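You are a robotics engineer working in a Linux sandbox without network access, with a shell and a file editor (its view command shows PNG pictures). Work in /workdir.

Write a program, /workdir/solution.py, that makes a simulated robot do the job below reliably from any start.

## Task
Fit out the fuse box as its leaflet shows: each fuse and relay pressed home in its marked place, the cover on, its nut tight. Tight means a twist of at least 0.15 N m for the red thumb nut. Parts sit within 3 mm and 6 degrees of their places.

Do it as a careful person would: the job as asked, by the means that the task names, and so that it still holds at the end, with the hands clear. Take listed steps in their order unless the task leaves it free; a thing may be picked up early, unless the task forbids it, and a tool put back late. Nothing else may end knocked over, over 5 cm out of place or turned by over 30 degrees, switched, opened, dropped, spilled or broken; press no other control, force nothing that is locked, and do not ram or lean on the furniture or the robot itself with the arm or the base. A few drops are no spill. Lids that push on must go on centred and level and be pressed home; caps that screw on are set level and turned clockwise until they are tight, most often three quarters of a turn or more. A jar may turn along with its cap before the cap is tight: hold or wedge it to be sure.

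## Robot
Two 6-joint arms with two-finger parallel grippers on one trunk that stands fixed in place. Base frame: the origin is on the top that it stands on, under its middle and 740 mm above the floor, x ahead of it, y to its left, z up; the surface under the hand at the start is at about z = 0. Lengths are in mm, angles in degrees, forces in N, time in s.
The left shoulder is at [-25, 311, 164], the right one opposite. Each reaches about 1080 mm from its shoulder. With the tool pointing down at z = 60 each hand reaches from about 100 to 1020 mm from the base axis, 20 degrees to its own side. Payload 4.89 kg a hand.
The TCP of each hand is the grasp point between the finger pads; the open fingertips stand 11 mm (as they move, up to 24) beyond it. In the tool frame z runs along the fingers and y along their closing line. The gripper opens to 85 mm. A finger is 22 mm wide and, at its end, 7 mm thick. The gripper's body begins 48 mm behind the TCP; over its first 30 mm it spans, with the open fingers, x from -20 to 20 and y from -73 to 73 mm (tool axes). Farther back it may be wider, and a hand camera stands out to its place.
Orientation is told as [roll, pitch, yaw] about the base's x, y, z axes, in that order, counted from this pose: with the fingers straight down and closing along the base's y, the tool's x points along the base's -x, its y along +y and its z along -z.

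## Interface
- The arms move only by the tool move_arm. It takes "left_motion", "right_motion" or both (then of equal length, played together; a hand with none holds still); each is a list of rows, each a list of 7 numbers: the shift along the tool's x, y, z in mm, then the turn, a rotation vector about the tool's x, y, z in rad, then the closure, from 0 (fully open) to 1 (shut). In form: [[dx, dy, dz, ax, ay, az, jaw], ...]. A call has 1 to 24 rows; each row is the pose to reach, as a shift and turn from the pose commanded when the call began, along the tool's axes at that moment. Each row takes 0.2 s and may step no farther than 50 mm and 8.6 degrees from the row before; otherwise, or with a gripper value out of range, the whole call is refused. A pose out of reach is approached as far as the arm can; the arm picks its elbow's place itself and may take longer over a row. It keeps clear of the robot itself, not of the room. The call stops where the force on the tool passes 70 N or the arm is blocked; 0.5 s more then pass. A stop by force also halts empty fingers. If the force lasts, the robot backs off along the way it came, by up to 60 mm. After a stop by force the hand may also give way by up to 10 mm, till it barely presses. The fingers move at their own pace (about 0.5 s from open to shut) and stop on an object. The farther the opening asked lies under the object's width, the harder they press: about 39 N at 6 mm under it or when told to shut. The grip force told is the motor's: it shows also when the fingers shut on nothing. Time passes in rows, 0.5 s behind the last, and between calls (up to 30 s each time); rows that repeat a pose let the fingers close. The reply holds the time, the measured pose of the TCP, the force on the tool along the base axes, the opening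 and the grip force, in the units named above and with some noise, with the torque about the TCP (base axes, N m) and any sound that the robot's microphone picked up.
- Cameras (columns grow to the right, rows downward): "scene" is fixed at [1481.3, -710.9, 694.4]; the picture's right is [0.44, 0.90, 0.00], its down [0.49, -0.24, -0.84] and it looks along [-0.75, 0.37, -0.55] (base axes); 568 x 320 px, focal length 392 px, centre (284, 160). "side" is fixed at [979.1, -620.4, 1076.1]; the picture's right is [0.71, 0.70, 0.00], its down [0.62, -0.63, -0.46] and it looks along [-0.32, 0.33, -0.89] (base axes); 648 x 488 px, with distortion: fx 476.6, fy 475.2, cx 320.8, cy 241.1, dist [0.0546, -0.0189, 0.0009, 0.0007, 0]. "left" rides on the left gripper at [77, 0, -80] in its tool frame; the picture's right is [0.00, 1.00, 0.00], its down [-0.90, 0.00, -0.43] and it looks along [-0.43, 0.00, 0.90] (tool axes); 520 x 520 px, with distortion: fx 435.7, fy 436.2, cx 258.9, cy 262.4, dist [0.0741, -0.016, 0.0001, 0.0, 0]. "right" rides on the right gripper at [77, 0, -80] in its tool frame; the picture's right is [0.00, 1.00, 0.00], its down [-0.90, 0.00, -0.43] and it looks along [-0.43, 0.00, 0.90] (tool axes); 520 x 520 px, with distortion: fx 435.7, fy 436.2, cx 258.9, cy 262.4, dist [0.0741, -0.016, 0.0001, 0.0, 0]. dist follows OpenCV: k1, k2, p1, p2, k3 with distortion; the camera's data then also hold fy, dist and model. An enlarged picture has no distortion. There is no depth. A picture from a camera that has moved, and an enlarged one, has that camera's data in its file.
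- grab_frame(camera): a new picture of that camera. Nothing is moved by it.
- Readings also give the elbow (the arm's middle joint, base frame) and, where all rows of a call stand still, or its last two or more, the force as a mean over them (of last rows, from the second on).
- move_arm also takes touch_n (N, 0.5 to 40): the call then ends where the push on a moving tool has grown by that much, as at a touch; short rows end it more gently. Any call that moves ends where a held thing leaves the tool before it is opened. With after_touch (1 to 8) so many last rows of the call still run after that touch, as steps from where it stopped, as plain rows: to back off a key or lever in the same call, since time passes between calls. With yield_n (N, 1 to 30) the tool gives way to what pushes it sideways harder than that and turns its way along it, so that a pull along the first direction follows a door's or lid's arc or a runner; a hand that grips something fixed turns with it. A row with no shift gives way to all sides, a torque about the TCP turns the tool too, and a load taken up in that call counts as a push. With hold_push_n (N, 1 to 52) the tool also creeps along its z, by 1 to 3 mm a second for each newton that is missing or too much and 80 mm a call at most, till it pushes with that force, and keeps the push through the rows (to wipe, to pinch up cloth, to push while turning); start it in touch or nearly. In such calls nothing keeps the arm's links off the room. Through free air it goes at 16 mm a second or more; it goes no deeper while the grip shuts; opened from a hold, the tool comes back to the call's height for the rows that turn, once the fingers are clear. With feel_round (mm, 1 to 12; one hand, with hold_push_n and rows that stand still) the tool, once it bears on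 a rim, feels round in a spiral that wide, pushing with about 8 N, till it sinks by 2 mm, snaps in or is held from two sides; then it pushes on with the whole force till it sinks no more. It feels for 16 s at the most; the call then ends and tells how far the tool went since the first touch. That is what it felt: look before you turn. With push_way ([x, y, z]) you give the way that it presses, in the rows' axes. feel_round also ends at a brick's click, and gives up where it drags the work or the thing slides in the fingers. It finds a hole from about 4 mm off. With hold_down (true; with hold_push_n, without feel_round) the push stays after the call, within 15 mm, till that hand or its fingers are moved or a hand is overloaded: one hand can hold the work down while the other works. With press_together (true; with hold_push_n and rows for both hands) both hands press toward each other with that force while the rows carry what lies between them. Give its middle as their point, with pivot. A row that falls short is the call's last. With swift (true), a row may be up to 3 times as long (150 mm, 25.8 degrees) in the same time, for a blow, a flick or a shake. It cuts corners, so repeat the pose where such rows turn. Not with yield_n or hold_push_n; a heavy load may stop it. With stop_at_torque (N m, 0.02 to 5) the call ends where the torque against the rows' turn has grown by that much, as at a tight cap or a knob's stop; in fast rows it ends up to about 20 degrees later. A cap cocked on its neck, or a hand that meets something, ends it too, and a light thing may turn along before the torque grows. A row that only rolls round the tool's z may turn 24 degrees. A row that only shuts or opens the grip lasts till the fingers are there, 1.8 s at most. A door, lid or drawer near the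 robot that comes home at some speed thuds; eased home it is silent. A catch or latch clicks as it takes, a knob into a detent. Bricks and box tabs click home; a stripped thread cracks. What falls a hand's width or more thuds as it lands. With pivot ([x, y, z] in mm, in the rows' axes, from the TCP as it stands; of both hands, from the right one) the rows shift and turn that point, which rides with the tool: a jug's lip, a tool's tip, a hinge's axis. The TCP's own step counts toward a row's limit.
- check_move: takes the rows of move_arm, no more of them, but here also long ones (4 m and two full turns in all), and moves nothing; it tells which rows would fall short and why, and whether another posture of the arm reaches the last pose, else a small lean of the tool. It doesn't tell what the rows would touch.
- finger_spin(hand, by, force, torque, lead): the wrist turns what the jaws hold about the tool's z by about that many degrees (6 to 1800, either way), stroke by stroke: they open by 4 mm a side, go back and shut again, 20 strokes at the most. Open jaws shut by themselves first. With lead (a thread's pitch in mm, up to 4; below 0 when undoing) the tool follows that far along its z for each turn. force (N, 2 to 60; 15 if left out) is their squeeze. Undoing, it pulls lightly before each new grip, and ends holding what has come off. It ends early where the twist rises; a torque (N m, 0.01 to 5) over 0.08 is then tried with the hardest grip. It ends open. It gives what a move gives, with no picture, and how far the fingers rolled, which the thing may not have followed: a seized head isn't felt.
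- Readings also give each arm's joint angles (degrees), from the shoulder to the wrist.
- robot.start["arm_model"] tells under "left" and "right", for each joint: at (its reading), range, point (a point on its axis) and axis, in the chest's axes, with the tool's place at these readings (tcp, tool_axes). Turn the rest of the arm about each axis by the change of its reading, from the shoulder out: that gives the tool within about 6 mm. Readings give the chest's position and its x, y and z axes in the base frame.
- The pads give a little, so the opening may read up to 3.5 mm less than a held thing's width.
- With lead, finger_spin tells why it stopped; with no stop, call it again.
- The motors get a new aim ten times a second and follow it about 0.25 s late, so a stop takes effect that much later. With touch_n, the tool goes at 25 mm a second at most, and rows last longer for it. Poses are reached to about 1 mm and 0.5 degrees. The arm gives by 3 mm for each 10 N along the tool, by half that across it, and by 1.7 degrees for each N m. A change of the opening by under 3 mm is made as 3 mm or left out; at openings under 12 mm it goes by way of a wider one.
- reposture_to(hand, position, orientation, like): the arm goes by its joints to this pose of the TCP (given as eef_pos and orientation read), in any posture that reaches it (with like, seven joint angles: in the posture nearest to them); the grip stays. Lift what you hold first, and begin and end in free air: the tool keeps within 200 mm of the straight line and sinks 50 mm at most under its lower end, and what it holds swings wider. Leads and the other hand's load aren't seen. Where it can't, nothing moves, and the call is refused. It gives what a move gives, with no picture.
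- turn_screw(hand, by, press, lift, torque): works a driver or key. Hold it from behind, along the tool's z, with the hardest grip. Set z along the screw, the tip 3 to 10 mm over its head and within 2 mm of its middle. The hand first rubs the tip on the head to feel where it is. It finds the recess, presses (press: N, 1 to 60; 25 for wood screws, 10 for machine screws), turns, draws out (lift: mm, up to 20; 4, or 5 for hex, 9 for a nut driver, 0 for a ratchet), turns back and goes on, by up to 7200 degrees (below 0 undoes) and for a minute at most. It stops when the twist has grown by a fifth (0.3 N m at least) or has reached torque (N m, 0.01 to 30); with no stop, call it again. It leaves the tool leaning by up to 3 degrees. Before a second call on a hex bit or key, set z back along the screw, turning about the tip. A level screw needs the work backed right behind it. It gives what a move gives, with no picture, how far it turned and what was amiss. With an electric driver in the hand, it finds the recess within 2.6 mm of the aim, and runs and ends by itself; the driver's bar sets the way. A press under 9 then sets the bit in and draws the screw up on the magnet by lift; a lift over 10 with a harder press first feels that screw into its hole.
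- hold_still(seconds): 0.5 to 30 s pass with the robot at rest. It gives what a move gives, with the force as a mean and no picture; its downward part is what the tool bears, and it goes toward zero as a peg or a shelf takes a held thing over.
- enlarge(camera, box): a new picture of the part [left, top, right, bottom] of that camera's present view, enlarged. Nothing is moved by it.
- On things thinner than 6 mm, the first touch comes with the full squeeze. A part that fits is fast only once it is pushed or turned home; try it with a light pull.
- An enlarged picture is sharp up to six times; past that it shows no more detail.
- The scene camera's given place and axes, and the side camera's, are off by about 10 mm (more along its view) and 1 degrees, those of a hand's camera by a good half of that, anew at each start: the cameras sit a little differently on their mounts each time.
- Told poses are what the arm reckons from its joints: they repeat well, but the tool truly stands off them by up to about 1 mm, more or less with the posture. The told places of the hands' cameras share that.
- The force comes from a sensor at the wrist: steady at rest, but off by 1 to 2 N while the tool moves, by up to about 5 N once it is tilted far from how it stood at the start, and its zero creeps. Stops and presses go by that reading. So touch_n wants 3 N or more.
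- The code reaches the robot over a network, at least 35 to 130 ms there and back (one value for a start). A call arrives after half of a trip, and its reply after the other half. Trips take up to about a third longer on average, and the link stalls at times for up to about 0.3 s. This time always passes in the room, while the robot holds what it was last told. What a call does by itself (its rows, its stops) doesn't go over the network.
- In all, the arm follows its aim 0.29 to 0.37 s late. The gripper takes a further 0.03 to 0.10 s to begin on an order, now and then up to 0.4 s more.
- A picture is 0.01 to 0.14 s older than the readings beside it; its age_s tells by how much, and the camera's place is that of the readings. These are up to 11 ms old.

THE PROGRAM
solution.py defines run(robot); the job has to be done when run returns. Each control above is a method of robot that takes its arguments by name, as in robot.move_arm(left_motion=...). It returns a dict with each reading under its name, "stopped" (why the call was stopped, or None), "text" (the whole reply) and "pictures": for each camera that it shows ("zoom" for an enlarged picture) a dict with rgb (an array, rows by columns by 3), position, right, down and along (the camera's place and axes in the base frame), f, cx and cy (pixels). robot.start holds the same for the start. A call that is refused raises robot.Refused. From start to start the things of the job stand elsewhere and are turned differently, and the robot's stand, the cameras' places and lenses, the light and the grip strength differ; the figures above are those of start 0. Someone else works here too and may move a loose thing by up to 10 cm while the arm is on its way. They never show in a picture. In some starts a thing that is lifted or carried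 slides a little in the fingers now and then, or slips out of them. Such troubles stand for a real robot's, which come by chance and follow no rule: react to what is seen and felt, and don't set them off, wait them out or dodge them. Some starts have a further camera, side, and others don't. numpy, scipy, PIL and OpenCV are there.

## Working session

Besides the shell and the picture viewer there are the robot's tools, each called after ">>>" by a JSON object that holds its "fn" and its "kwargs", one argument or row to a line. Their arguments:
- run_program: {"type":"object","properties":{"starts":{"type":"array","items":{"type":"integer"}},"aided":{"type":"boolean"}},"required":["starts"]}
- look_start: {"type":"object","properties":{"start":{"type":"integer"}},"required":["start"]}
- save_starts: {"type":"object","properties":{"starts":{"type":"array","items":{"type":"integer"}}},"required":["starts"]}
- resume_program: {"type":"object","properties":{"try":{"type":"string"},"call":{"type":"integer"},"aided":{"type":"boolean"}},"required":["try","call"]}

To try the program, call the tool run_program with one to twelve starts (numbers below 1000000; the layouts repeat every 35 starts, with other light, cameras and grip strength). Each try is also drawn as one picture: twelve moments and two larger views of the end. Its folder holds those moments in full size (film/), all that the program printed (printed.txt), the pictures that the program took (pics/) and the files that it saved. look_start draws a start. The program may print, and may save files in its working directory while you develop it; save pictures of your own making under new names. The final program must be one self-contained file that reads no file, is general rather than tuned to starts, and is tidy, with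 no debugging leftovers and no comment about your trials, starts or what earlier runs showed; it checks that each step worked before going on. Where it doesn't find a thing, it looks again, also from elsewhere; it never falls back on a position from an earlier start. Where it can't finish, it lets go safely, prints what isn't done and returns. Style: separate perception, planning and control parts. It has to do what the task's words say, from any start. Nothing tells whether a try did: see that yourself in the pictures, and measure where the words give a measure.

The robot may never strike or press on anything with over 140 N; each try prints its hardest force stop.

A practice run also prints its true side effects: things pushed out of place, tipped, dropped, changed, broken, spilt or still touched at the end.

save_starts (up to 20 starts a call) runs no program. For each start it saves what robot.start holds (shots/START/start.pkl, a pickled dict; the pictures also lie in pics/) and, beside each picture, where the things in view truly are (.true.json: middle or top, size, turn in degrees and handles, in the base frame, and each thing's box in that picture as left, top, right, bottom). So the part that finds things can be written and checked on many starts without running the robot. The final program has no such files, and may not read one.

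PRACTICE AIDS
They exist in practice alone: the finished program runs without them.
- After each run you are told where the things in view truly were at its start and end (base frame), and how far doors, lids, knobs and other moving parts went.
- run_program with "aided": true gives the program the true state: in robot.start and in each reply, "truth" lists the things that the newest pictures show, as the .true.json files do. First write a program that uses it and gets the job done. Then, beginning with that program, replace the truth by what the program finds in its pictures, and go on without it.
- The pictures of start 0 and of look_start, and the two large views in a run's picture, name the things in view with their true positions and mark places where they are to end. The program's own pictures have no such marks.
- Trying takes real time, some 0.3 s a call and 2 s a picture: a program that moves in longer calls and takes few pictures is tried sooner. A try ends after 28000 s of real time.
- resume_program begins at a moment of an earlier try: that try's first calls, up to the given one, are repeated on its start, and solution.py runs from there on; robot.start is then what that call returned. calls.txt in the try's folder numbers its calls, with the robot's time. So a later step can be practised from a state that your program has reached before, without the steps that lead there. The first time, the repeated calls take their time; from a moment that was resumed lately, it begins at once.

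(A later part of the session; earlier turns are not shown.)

```bash
cd /workdir && ls -la . src dev && cat build.sh && wc -l src/*
```

```text
.:
total 116
drwxr-xr-x  9 agent agent  4096 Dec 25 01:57 .
drwxr-xr-x 22 root  root   4096 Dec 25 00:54 ..
-rwxr-xr-x  1 agent agent   269 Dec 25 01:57 build.sh
drwxr-xr-x  2 agent agent  4096 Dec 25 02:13 dev
-rwxr-xr-x  1 agent agent   211 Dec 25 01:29 last.sh
-rw-r--r--  1 agent agent   454 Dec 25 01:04 mont.py
drwxr-xr-x  2 agent agent  4096 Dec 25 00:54 pics
drwxr-xr-x 22 agent agent  4096 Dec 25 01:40 runs
drwxr-xr-x 37 agent agent  4096 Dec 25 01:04 shots
-rw-r--r--  1 agent agent  6108 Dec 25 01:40 solution.py
drwxr-xr-x  2 agent agent  4096 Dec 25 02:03 src
drwxr-xr-x  3 agent agent  4096 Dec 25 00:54 start0
-rw-r--r--  1 agent agent   498 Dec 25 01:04 survey.py
-rw-r--r--  1 agent agent 42172 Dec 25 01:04 survey.txt
-rw-r--r--  1 agent agent   550 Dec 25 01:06 tile.py
drwxr-xr-x  2 agent agent  4096 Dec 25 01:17 v

dev:
total 168
drwxr-xr-x 2 agent agent  4096 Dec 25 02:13 .
drwxr-xr-x 9 agent agent  4096 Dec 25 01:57 ..
-rw-r--r-- 1 agent agent  1690 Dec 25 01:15 ba1.py
-rw-r--r-- 1 agent agent   887 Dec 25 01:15 cal0.pkl
-rw-r--r-- 1 agent agent 25248 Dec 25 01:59 col.pkl
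-rw-r--r-- 1 agent agent  1956 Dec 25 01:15 cv0.py
-rw-r--r-- 1 agent agent   621 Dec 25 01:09 e1.py
-rw-r--r-- 1 agent agent  1172 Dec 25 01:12 e2.py
-rw-r--r-- 1 agent agent  1314 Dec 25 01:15 e3.py
-rw-r--r-- 1 agent agent  1215 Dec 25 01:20 e4.py
-rw-r--r-- 1 agent agent  1880 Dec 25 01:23 e5.py
-rw-r--r-- 1 agent agent  1744 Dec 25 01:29 e6.py
-rw-r--r-- 1 agent agent  2866 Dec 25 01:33 e7.py
-rw-r--r-- 1 agent agent  2708 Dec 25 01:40 e8.py
-rw-r--r-- 1 agent agent   369 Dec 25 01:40 k0.py
-rw-r--r-- 1 agent agent  1789 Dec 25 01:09 lib0.py
-rw-r--r-- 1 agent agent  3400 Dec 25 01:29 lib1.py
-rw-r--r-- 1 agent agent  2337 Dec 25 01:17 m1.py
-rw-r--r-- 1 agent agent   898 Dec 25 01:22 m2.py
-rw-r--r-- 1 agent agent   422 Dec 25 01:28 m3.py
-rw-r--r-- 1 agent agent 39995 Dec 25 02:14 sol.py
-rw-r--r-- 1 agent agent  1794 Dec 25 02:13 t1.py
-rw-r--r-- 1 agent agent  1353 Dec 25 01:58 t2.py
-rw-r--r-- 1 agent agent   448 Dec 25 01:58 t3.py
-rw-r--r-- 1 agent agent  1784 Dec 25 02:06 t4.py
-rw-r--r-- 1 agent agent  1067 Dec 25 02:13 t5.py
-rw-r--r-- 1 agent agent   911 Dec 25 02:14 t6.py

src:
total 56
drwxr-xr-x 2 agent agent  4096 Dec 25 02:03 .
drwxr-xr-x 9 agent agent  4096 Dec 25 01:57 ..
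-rw-r--r-- 1 agent agent  2868 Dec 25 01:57 a_geometry.py
-rw-r--r-- 1 agent agent  9443 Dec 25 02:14 b_shapes.py
-rw-r--r-- 1 agent agent  7296 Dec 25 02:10 c_camera.py
-rw-r--r-- 1 agent agent  8395 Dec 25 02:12 d_fitting.py
-rw-r--r-- 1 agent agent 11985 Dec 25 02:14 e_finding.py
#!/bin/bash
# joins src/*.py into one file: build.sh [out]
cd /workdir; python3 - "$@" <<'P'
import glob,sys
out=sys.argv[1] if len(sys.argv)>1 else 'dev/sol.py'
open(out,'w').write('\n\n'.join(open(f).read().strip('\n')+'\n' for f in sorted(glob.glob('src/*.py'))))
P
   84 src/a_geometry.py
  184 src/b_shapes.py
  145 src/c_camera.py
  170 src/d_fitting.py
  222 src/e_finding.py
  805 total
```

```bash
cd /workdir && cat src/a_geometry.py src/b_shapes.py
```

```text
"""Fits out a fuse box: six fuses, two relays, the cover and its thumb nut.

The right arm does the work and its hand camera does the looking. Parts that
lie flat are stood up on the wooden stand, taken again from above and pressed
home. Every step starts from a fresh look, so a part that was moved, slid or
dropped is simply dealt with where it is now.

Sections: geometry, shapes, perception, planning, control, the job.
Lengths are in mm, angles in degrees, and poses are 4 x 4 matrices.
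"""
import itertools
from collections import namedtuple

import cv2
import numpy as np
from numpy.linalg import inv, norm
from scipy.optimize import least_squares
from scipy.spatial import cKDTree
from scipy.spatial.transform import Rotation

# ======================================================================
# Geometry
# ======================================================================

X, Y, Z = np.eye(3)
DOWNWARD = np.diag([-1.0, 1.0, -1.0])     # the tool's axes at roll = pitch = yaw = 0


def unit(vector):
    return vector / norm(vector, axis=-1, keepdims=True)


def turn(axis, angle=1.0):
    """Rotation matrix for `angle` degrees about `axis`."""
    return Rotation.from_rotvec(np.radians(angle) * np.asarray(axis, float)).as_matrix()


def pose(place=(0, 0, 0), axes=np.eye(3)):
    """One pose, or a stack of poses from stacks of places and axes."""
    place, axes = np.asarray(place, float), np.asarray(axes, float)
    result = np.zeros(np.broadcast_shapes(place.shape[:-1], axes.shape[:-2]) + (4, 4))
    result[..., :3, :3], result[..., :3, 3], result[..., 3, 3] = axes, place, 1
    return result


def flat_pose(x, y, yaw, z=0.0):
    return pose((x, y, z), turn(Z, yaw))


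def tool_pose(place, roll_pitch_yaw):
    return pose(place, Rotation.from_euler("xyz", roll_pitch_yaw, degrees=True).as_matrix() @ DOWNWARD)


def raised(frame, height):
    return pose(height * Z) @ frame


def apply(frames, points):
    """Points (n, 3) carried by one pose or by a stack of poses."""
    return points @ np.swapaxes(frames[..., :3, :3], -1, -2) + frames[..., None, :3, 3]


def yaw_of(frame):
    return np.degrees(np.arctan2(frame[1, 0], frame[0, 0]))


def angle_between(a, b):
    return np.degrees(np.arccos(np.clip(np.sum(a * b, axis=-1), -1, 1)))


def difference(first, second):
    """Distance and angle between two poses."""
    rotation = Rotation.from_matrix(first[:3, :3].T @ second[:3, :3])
    return norm(first[:3, 3] - second[:3, 3]), np.degrees(rotation.magnitude())


def lattice(*axes):
    """All combinations of the given values, one to a row."""
    return np.stack(np.meshgrid(*axes, indexing="ij"), -1).reshape(-1, len(axes)).astype(float)


def spread(low, high, step):
    """Evenly spaced values from low to high, at most `step` apart."""
    return np.linspace(low, high, int(np.ceil((high - low) / step - 1e-9)) + 1)
# ======================================================================
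# Shapes: what is known about the things of the job and about the hand
# ======================================================================

Solid = namedtuple("Solid", "frame half stuff round")


def box(x, y, z, stuff=None):
    """A box given by its three ranges."""
    ranges = np.array([x, y, z], float)
    return Solid(pose(ranges.mean(1)), np.ptp(ranges, axis=1) / 2, stuff, False)


def drum(radius, z, stuff=None, x=0.0):
    """An upright cylinder."""
    return box((x - radius, x + radius), (-radius, radius), z, stuff)._replace(round=True)


def around(middle, size):
    return middle - size / 2, middle + size / 2


def cells(half, step):
    """Middles of the equal cells, at most `step` long, that fill -half..half."""
    count = max(1, int(np.ceil(2 * half / step)))
    return (np.arange(count) + 0.5) * 2 * half / count - half


def surface_samples(solid, step):
    """Rim samples (point and the two faces' normals) and face samples (point, normal) of a solid."""
    rims, faces = [], []
    if solid.round:
        for angle in cells(np.pi, step / solid.half[0]):
            out = np.array([np.cos(angle), np.sin(angle), 0])
            faces.append((0.99 * solid.half * out, out))
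            for end in (Z, -Z):
                rims.append((solid.half * (out + end), out, end))
                faces.append((solid.half * (0.75 * out + end), end))
    else:
        for axis, first, second in ((X, Y, Z), (Y, Z, X), (Z, X, Y)):
            for a, b in itertools.product((first, -first), (second, -second)):
                if solid.half @ axis > 1.5:
                    rims += [(solid.half * (a + b) + s * axis, a, b) for s in cells(solid.half @ axis, step)]
            if min(solid.half @ first, solid.half @ second) > 1.5:
                faces += [(solid.half * normal + s * first + t * second, normal) for normal in (axis, -axis)
                          for s in cells(solid.half @ first, 1.5 * step) for t in cells(solid.half @ second, 1.5 * step)]
    placed = [np.array(samples) @ solid.frame[:3, :3].T for samples in (rims, faces)]
    for samples in placed:
        samples[:, 0] += solid.frame[:3, 3]
    return placed


class Shape:
    """A rigid thing made of solids, its body first. Solids of a named stuff are looked for in pictures."""

    def __init__(self, solids, step):
        self.solids, self.body = solids, solids[0]
        self.stuffs = list(dict.fromkeys(solid.stuff for solid in solids if solid.stuff))
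        rims, faces, rim_stuff, face_stuff = [], [], [], []
        for solid in solids:
            if solid.stuff:
                for samples, store, stuffs in zip(surface_samples(solid, step), (rims, faces), (rim_stuff, face_stuff)):
                    others = Solids([other for other in solids if other is not solid])
                    samples = samples[others.distance(samples[:, 0] + 0.3 * samples[:, 1:].sum(1)) > 0]
                    store.append(samples)
                    stuffs += [self.stuffs.index(solid.stuff)] * len(samples)
        self.rims, self.faces = np.concatenate(rims).astype(np.float32), np.concatenate(faces).astype(np.float32)
        self.rim_stuff, self.face_stuff = np.array(rim_stuff), np.array(face_stuff)
        self.middle = self.body.frame[:3, 3]

    def at(self, frame):
        return [solid._replace(frame=frame @ solid.frame) for solid in self.solids]

    def middle_at(self, frame):
        return apply(frame, self.middle[None])[..., 0, :]


class Solids:
    """Solids standing in the room, for questions of distance, sight and support."""

    def __init__(self, solids):
        solids = list(solids) or [box((0, 1), (0, 1), (-1e5, 1 - 1e5))]
        self.inverse = inv(np.array([solid.frame for solid in solids]))
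        self.half = np.array([solid.half for solid in solids])[:, None]
        self.round = np.array([solid.round for solid in solids])

    def distance(self, points):
        """Signed distance of each point to the nearest solid."""
        local = apply(self.inverse, points.reshape(-1, 3))
        beyond = abs(local) - self.half
        beyond[self.round, :, 0] = norm(local[self.round, :, :2], axis=-1) - self.half[self.round, :, 0]
        beyond[self.round, :, 1] = -np.inf
        outside = np.sqrt(np.square(np.maximum(beyond, 0)).sum(-1))
        return (outside + np.minimum(beyond.max(-1), 0)).min(0).reshape(points.shape[:-1])

    def first_hit(self, starts, ends, shrink=0.0):
        """Share of the way from start to end at which a solid is first met; 1 where none is."""
        start = apply(self.inverse, np.atleast_2d(starts))
        way = apply(self.inverse, ends) - start
        way[way == 0] = 1e-9
        half = np.maximum(self.half * np.where(self.round[:, None, None], (0.8, 0.8, 1), 1) - shrink, 0.05)
        low, high = (-half - start) / way, (half - start) / way
        entry, leave = np.minimum(low, high).max(-1), np.maximum(low, high).min(-1)
        return np.where((entry < leave) & (leave > 0) & (entry < 1), np.maximum(entry, 0), 1.0).min(0)

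    def height(self, places):
        """Height of the highest solid over each place on the table."""
        feet = np.c_[places[:, :2], np.zeros(len(places))]
        return 400 * (1 - self.first_hit(feet + 400 * Z, feet))


def fuse_shape(colour):
    blades = [box(around(0, 1.6), around(y, 8), (-11.5, 0), "neutral") for y in (-8, 8)]
    return Shape([box(around(0, 9.2), around(0, 29), (0, 22), colour)] + blades, 4.0)


def relay_shape(colour):
    blades = [box(around(x, 1.2), around(y, 6.3), (-10.5, 0), "neutral") for x in (-8.5, 8.5) for y in (-8, 8)]
    return Shape([box(around(0, 27.8), around(0, 27.8), (0, 26), colour)] + blades, 4.0)


def easel_shape():
    """A leaflet: a base plate, a board that leans back from its front edge, and the struts behind."""
    board = box(around(0, 420), (0, 306), (-3, 0), "neutral")
    board = board._replace(frame=pose((0, -96.5, 0), turn(X, 60)) @ board.frame)
    struts = [box(around(0, 300), (-20, 96), (1, 90)), box(around(0, 300), (10, 75), (90, 180))]
    return Shape([box(around(0, 420), around(0, 193), (0, 1), "neutral"), board] + struts, 20.0)


DECK_TOP, SHOULDER_TOP, STUD_TOP, STAND_TOP = 34.0, 15.0, 93.0, 18.0
FUSE_X, FUSE_Y = 27.0 * (np.arange(6) - 2.5), -24.0
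RELAY_X, RELAY_Y = (-40.0, 40.0), 22.0

BLOCK = Shape([box(around(0, 176), around(0, 88), (SHOULDER_TOP, DECK_TOP), "neutral"),
               box(around(0, 200), (-65, 55), (4, SHOULDER_TOP), "neutral"),
               box(around(0, 250), around(0, 150), (0, 4), "neutral"),
               box(around(0, 192), (-64, -46), (SHOULDER_TOP, SHOULDER_TOP + 0.2), "pale"),
               drum(3, (DECK_TOP, STUD_TOP))]
              + [drum(radius, (4, top), x=x) for x in (-114, 114) for radius, top in ((8, 22), (3, 32))], 10.0)
STAND = Shape([box(around(0, 110), around(0, 244), (0, STAND_TOP), "wood")], 10.0)
COVER = Shape([drum(18, (55, 67), "dark"), box(around(0, 184), around(0, 96), (0, 55), "tinted")], 7.0)
NUT = Shape([drum(13.7, (2, 15), "red"), drum(8, (0, 2))], 3.5)
EASEL = easel_shape()

Pattern = namedtuple("Pattern", "points length width direction")
BLOCK_SLOTS = Pattern(np.array([(x, FUSE_Y + dy, DECK_TOP) for x in FUSE_X for dy in (-8, 8)]
                               + [(x + dx, RELAY_Y + dy, DECK_TOP) for x in RELAY_X
                                  for dx in (-8.5, 8.5) for dy in (-8, 8)]), 9.2, 2.4, 90.0)
STAND_SLOTS = Pattern(lattice([26.5], [-100, -60, -20, 20, 60, 100], [STAND_TOP]), 27.0, 3.8, 0.0)
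STAND_POCKETS = lattice([-28], [-45, 45], [STAND_TOP])

# A part's frame: z from the blades' roots to the head, y along the width of the blades.
# Its seat is that frame when it is home, in the block's frame.
Part = namedtuple("Part", "name kind shape seat")
FUSES = [Part(f"{name} fuse", "fuse", fuse_shape("pale" if name == "white" else name), pose((x, FUSE_Y, DECK_TOP)))
         for name, x in zip(("yellow", "green", "orange", "red", "blue", "white"), FUSE_X)]
RELAYS = [Part(f"{name} relay", "relay", relay_shape(stuff), pose((x, RELAY_Y, DECK_TOP)))
          for name, stuff, x in zip(("black", "grey"), ("dark", "pale"), RELAY_X)]
LID = Part("cover", "cover", COVER, pose((0, 0, SHOULDER_TOP)))
THUMB_NUT = Part("thumb nut", "nut", NUT, pose((0, 0, STUD_TOP)))
PARTS = FUSES + RELAYS + [LID, THUMB_NUT]        # in the leaflet's order

# The ways in which each kind of part can rest on a flat top: its axes, and the height of its origin.
LYING, ON_EDGE, ON_HEAD = turn(Y, -90), turn(X, 90), turn(X, 180)
RESTS = {"fuse": [(LYING, 4.6), (ON_EDGE, 14.5), (ON_HEAD, 22.0)],
         "relay": [(LYING, 14.0), (ON_EDGE, 14.0), (ON_HEAD, 26.0), (np.eye(3), 11.0)],
         "cover": [(np.eye(3), 0.0)],
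         "nut": [(np.eye(3), 0.0), (ON_EDGE, 13.7)]}

FULL_GAP = 85.3


def fingertip(gap):
    """How far the fingertips stand beyond the TCP."""
    return float(np.interp(gap, [0, 13, 30, 43, 60, 85], [23.2, 23.5, 22.7, 21.3, 18.2, 10.5]))


def finger_solids(gap):
    """The fingers and their links in the tool's frame, as far as the hand camera can see them."""
    tip, solids = fingertip(gap), []
    for side in (-1, 1):
        for depth, width, near, far in ((7, 22, 0, 38), (13, 22, 8, 45), (31, 27, 45, 60)):
            solids.append(box(around(0, width), sorted(side * (gap / 2 + np.array([0, depth]))), (tip - far, tip - near)))
    return solids
```

```bash
cd /workdir && cat src/c_camera.py src/d_fitting.py
```

```text
# ======================================================================
# Perception: pictures, slot patterns and the camera's calibration
# ======================================================================


class Camera:
    """What is learnt about the hand camera during a run."""

    def __init__(self):
        self.error = np.zeros(6)      # its true place on the mount: shift, then turn
        self.white = np.ones(3)       # its reading of a neutral grey

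    @staticmethod
    def correction(error):
        return pose(error[:3], turn(error[3:]))


class View:
    """One picture of the hand camera, free of distortion."""

    def __init__(self, picture, tool, gap, camera):
        self.tool, self.gap, self.camera = tool, gap, camera
        self.focal = np.array([picture["f"], picture.get("fy", picture["f"])], float)
        self.centre = np.array([picture["cx"], picture["cy"]], float) - 0.5
        self.rgb = np.ascontiguousarray(picture["rgb"])
        self.size = np.array(self.rgb.shape[1::-1])
        self.filled = np.ones(self.rgb.shape[:2], bool)
        if picture.get("dist") is not None:
            matrix = np.array([[self.focal[0], 0, self.centre[0]], [0, self.focal[1], self.centre[1]], [0, 0, 1]])
            u, v = cv2.initUndistortRectifyMap(matrix, np.array(picture["dist"], float), None, matrix,
                                               self.rgb.shape[1::-1], cv2.CV_32FC1)
            self.rgb = cv2.remap(self.rgb, u, v, cv2.INTER_LINEAR, borderMode=cv2.BORDER_REPLICATE)
            self.filled = (u >= 0) & (v >= 0) & (u <= self.size[0] - 1) & (v <= self.size[1] - 1)
        axes = Rotation.from_matrix(np.array([picture[key] for key in ("right", "down", "along")], float).T)
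        self.told = pose(picture["position"], axes.as_matrix())
        self.cache = {}

    def pose(self, error=None):
        return self.told @ Camera.correction(self.camera.error if error is None else error)

    def project(self, points, error=None):
        frame = self.pose(error)
        local = (points - frame[:3, 3]) @ frame[:3, :3]
        return local[..., :2] / np.maximum(local[..., 2:], 1.0) * self.focal + self.centre

    def on_level(self, pixels, height):
        """Where the rays through the pixels meet the level plane at that height."""
        frame = self.pose()
        rays = np.c_[(pixels - self.centre) / self.focal, np.ones(len(pixels))] @ frame[:3, :3].T
        return frame[:3, 3] + rays * (height - frame[2, 3]) / np.minimum(rays[:, 2:], -0.05)

    def scale(self, point=None):
        """Pixels per mm at a point, or at the table in the middle of the picture."""
        if point is None:
            point = self.on_level(self.size[None] / 2, 0.0)[0]
        frame = self.pose()
        return self.focal[0] / max((point - frame[:3, 3]) @ frame[:3, 2], 50.0)


def slot_marks(view, pattern):
    """Dark marks shaped like the pattern's slots: pixels, places on its level, directions."""
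    grey = cv2.cvtColor(view.rgb, cv2.COLOR_RGB2GRAY).astype(np.float32)
    scale = view.scale()
    grey = cv2.GaussianBlur(grey, (0, 0), max(0.6, 0.25 * scale))
    reach = 2 * int(1.3 * pattern.width * scale + 2) + 1
    ground = cv2.morphologyEx(grey, cv2.MORPH_CLOSE, cv2.getStructuringElement(cv2.MORPH_ELLIPSE, (reach, reach)))
    dark = (ground - grey) / (ground + 4)
    count, labels, stats, _ = cv2.connectedComponentsWithStats((dark > 0.24).astype(np.uint8))
    marks = []
    for index in range(1, count):
        left, top, width, height, area = stats[index]
        if area < 8 or min(left, top, view.size[0] - left - width, view.size[1] - top - height) < 3:
            continue
        window = np.s_[top:top + height, left:left + width]
        rows, columns = np.nonzero(labels[window] == index)
        weights = dark[window][rows, columns] - 0.2
        pixels = np.c_[columns + left, rows + top].astype(float)
        places = view.on_level(pixels, pattern.points[0, 2])[:, :2]
        variances, axes = np.linalg.eigh(np.cov(places.T, aweights=weights))
        across, along = np.sqrt(12 * np.maximum(variances, 0))
        if 0.5 < along / pattern.length < 1.3 and across < min(2 * pattern.width, 0.65 * along):
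            marks.append([*np.average(pixels, 0, weights), *np.average(places, 0, weights),
                          np.degrees(np.arctan2(axes[1, 1], axes[0, 1]))])
    marks = np.array(marks).reshape(-1, 5)
    return marks[:, :2], marks[:, 2:4], marks[:, 4]


def align(model, seen):
    """The flat pose and the scale that best lay the model's points on the seen ones."""
    a, b = model[:, :2] @ (1, 1j), seen @ (1, 1j)
    factor = np.vdot(a - a.mean(), b - b.mean()) / norm(a - a.mean()) ** 2
    shift = b.mean() - factor * a.mean()
    return flat_pose(shift.real, shift.imag, np.angle(factor, deg=True)), abs(factor)


Match = namedtuple("Match", "view frame points pixels")


def match_pattern(view, pattern, near=None):
    """The best laying of a slot pattern on a picture (close to `near`, if given), or None."""
    pixels, places, directions = slot_marks(view, pattern)
    best = None
    for yaw in np.arange(0, 360, 2.0) if near is None else yaw_of(near) + np.array([0, -2, 2, -4, 4]):
        fitting = np.flatnonzero(abs((directions - yaw - pattern.direction + 90) % 180 - 90) < 18)
        if len(fitting) < 3:
            continue
        origins = (places[fitting, None] - apply(flat_pose(0, 0, yaw), pattern.points)[:, :2]).reshape(-1, 2)
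        tree = cKDTree(origins)
        votes = tree.query_ball_point(origins, 5.0, return_length=True)
        if near is not None:
            votes[norm(origins - near[:2, 3], axis=1) > 9] = 0
        if votes.max() >= (3 if best is None else len(best[0]) + 1):
            marks, slots = np.divmod(tree.query_ball_point(origins[votes.argmax()], 5.0), len(pattern.points))
            best = fitting[marks], slots
    if best is None or len(set(best[1])) < 3:
        return None
    marks, slots = best
    for limit in (3.5, 2.5, 1.5):
        frame, scale = align(pattern.points[slots], places[marks])
        misses, nearest = cKDTree(places).query(apply(frame, pattern.points * scale)[:, :2])
        slots = np.flatnonzero(misses < limit)
        marks = nearest[slots]
        if len(slots) < 3 or abs(scale - 1) > 0.1:
            return None
    return Match(view, frame, pattern.points[slots], pixels[marks])


def matches_near(views, pattern, frame, least):
    matches = [match_pattern(view, pattern, frame) for view in views]
    return [match for match in matches if match and len(match.points) >= least]


def calibrate(camera, matches):
    """Fits the camera's mounting error to a pattern seen from several sides; gives the pattern's pose."""
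    def misses(values):
        frame = flat_pose(*values[6:])
        return np.concatenate([values[:3] / 30, values[3:6] / 3] + [
            (match.view.project(apply(frame, match.points), values[:6]) - match.pixels).ravel() / match.view.scale()
            for match in matches])

    first = max(matches, key=lambda match: len(match.points)).frame
    start = np.r_[camera.error, first[:2, 3], yaw_of(first)]
    values = least_squares(misses, start, loss="soft_l1", f_scale=0.3, x_scale="jac").x
    camera.error = values[:6]
    return flat_pose(*values[6:])
# ======================================================================
# Perception: fitting shapes to pictures
# ======================================================================

# Shares of red, green and blue in the things' colours under white light.
HUES = {"yellow": (0.50, 0.42, 0.08), "orange": (0.58, 0.32, 0.10), "red": (0.66, 0.18, 0.16),
        "green": (0.19, 0.55, 0.26), "blue": (0.16, 0.29, 0.55), "grey": (0.335, 0.335, 0.33),
        "wood": (0.42, 0.34, 0.24), "floor": (0.51, 0.30, 0.19)}


def ramp(values, zero, one):
    return np.clip((values - zero) / (one - zero), 0, 1)


def cached(function):
    """Keeps what is worked out from a picture with that picture."""
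    def lookup(view, *arguments):
        key = (function.__name__,) + arguments
        if key not in view.cache:
            view.cache[key] = function(view, *arguments)
        return view.cache[key]
    return lookup


@cached
def balanced(view):
    """The picture in units of the block's grey."""
    return cv2.GaussianBlur((view.rgb / view.camera.white).astype(np.float32), (0, 0), 0.7) + 0.04


@cached
def hue_shares(view):
    colours = balanced(view)
    hues = colours / colours.sum(-1, keepdims=True)
    fits = np.array([np.exp(-np.square(hues - np.float32(hue)).sum(-1) / (2 * 0.045 ** 2)) for hue in HUES.values()])
    return dict(zip(HUES, fits / (fits.sum(0) + 1e-6)))


@cached
def likeness(view, stuff):
    """How much each pixel looks like that stuff, from 0 to 1."""
    colours, shares = balanced(view), hue_shares(view)
    light = colours.mean(-1)
    warmth = (colours[..., 0] - colours[..., 2]) / (3 * light)
    plain = shares["grey"] + shares["wood"]
    if stuff == "tinted":
        return plain * ramp(warmth, 0.15, 0.09)
    if stuff == "wood":
        redness = (colours[..., 0] - colours[..., 1]) / np.maximum(colours[..., 1] - colours[..., 2], 0.01)
        return (plain + shares["floor"]) * ramp(warmth, 0.06, 0.1) * ramp(redness, 1.3, 1.0) * ramp(light, 0.4, 0.6)
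    if stuff in shares:
        return shares[stuff] * ramp(light, 0.2, 0.45)
    if stuff == "dark":
        return plain * ramp(warmth, 0.19, 0.11) * ramp(light, 0.95, 0.7)
    return plain * ramp(warmth, 0.12, 0.05) * (ramp(light, 0.75, 1.1) if stuff == "pale" else 1)


@cached
def unhidden(view):
    """1 where the picture shows the room, 0 where it shows the fingers or nothing."""
    mask = view.filled.astype(np.uint8)
    for solid in finger_solids(view.gap):
        corners = apply(view.tool @ solid.frame, lattice(*[(-half - 1, half + 1) for half in solid.half]))
        cv2.fillConvexPoly(mask, cv2.convexHull(np.int32(np.clip(view.project(corners), -9999, 9999))), 0)
    return mask.astype(np.float32)


@cached
def layers(view, stuffs, blur, past_fingers):
    """Two images to probe: tones that step at edges; the stuffs' likeness, the visible area and the roughness."""
    red, green, blue = np.log(balanced(view)).transpose(2, 0, 1)
    gain = 5.0 if "tinted" in stuffs else 1.5
    tones = np.dstack([(red + green + blue) / 3, gain * (red - blue), gain * (green - (red + blue) / 2)])
    tones = cv2.GaussianBlur(np.float32(tones), (0, 0), blur)
    slope = 2 * blur * np.hypot(*norm(np.gradient(tones, axis=(0, 1)), axis=-1))
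    marks = np.dstack([likeness(view, stuffs[0]), likeness(view, stuffs[-1]),
                       view.filled if past_fingers else unhidden(view), slope / (slope + 0.15)])
    return tones, cv2.GaussianBlur(np.float32(marks), (0, 0), blur)


def probe(image, pixels):
    return cv2.remap(image, np.float32(pixels), None, cv2.INTER_LINEAR, borderValue=0)


class Fit:
    """Rates poses of a shape by how well its faces and edges agree with some pictures."""

    def __init__(self, shape, views, others=(), held=False):
        self.shape, self.views, self.others = shape, views, list(others)
        self.held = held              # the shape is in front of the fingers
        self.in_sight = [(1, 1)] * len(views)

    def note_hidden(self, frame):
        """Leaves out the samples that other solids hide while the shape is near this pose."""
        own = [solid for solid in self.shape.at(frame) if solid.stuff not in ("tinted", None)]
        solids = Solids(self.others + own)
        self.in_sight = [[solids.first_hit(view.pose()[:3, 3], apply(frame, samples[:, 0]), 0.7) >= 1
                          for samples in (self.shape.rims, self.shape.faces)] for view in self.views]

    def rate(self, frames, reach):
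        """A rating up to about 2.5 for each pose; edges are felt over `reach` mm."""
        if len(frames) > 1000:
            return np.concatenate([self.rate(frames[at:at + 1000], reach) for at in range(0, len(frames), 1000)])
        sums = sum(self.tally(frames, reach, view, *sight) for view, sight in zip(self.views, self.in_sight))
        body, second, rough, outside, edges = self.terms = sums[0::2] / (sums[1::2] + 3)
        return np.sqrt(body) * (0.3 + 2.0 * edges) + 0.4 * second - 0.7 * outside - 0.6 * rough

    def tally(self, frames, reach, view, rim_sight, face_sight):
        shape, eye = self.shape, view.pose()
        local = np.float32(inv(eye) @ frames)
        eyes = np.float32(apply(inv(frames), eye[None, :3, 3])[:, 0])
        span = max(1.0, reach * view.scale(shape.middle_at(frames[0])))
        tones, marks = layers(view, tuple(shape.stuffs), 2 ** round(np.log2(0.5 * span)), self.held)

        def pixels(points):
            spots = apply(local, points)
            return spots[..., :2] / np.maximum(spots[..., 2:], 1) * np.float32(view.focal) + np.float32(view.centre)

        def facing(points, normals):
            return np.float32(eyes @ normals.T > np.sum(points * normals, -1))

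        points, normals = shape.faces.transpose(1, 0, 2)
        seen = probe(marks, pixels(points))
        upward = np.maximum(frames[:, 2, :3] @ normals.T, 0)
        weights = facing(points, normals) * face_sight * seen[..., 2] * (0.25 + 0.75 * upward)
        terms = [(seen[..., index], weights * (shape.face_stuff == index)) for index in (0, 1)]
        terms.append((seen[..., 3], terms[0][1]))

        points, first, second = shape.rims.transpose(1, 0, 2)
        middles = pixels(points)
        along = pixels(points + np.cross(first, second)) - middles
        across = along[..., ::-1] * np.float32((-span, span)) / (norm(along, axis=-1, keepdims=True) + 1e-6)
        first_seen, second_seen = facing(points, first), facing(points, second)
        outline = first_seen - second_seen
        across *= np.where(outline == 0, np.float32(1), outline)[..., None]
        beyond = probe(marks, middles + across)
        step = norm(probe(tones, middles + across) - probe(tones, middles - across), axis=-1)
        weights = rim_sight * (beyond[..., 2] > 0.9)
        terms.append((np.where(shape.rim_stuff == 0, beyond[..., 0], beyond[..., 1]), weights * abs(outline)))
        terms.append((step / (step + 0.3), weights * (abs(outline) + 0.5 * first_seen * second_seen)))
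        return np.array([total for values, weights in terms for total in ((values * weights).sum(1), weights.sum(1))])

    def refine(self, frame, freedoms, reach, finest=0.5):
        """The best pose near `frame` and its rating. Each freedom is a shift and a turn, of a likely size."""
        random = np.random.default_rng(0)
        count = len(freedoms)
        pivot = self.shape.middle_at(frame)

        def moved(amounts):
            steps = amounts @ freedoms
            return pose(pivot + steps[..., :3], turn(steps[..., 3:])) @ pose(-pivot) @ frame

        mean, scatter = np.zeros(count), np.eye(count)
        for number, width in enumerate(np.geomspace(reach, finest, 5 + count)):
            if number % 3 == 0:
                self.note_hidden(moved(mean))
            trials = random.multivariate_normal(mean, scatter, 30 * count + 10)
            best = trials[np.argsort(-self.rate(moved(trials), width))[:3 * count + 3]]
            mean = best.mean(0)
            scatter = 0.3 * scatter + 0.7 * np.cov(best.T).reshape(count, count) + np.eye(count) * (0.1 * width / reach) ** 2
        return moved(mean), float(self.rate(moved(mean)[None], finest)[0])


def sliding(shift, angle):
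    """The freedoms of a thing on a level top."""
    return np.diag([shift, shift, 0, 0, 0, angle])[[0, 1, 5]]


def floating(shift, angle):
    return np.diag([shift] * 3 + [angle] * 3)
```

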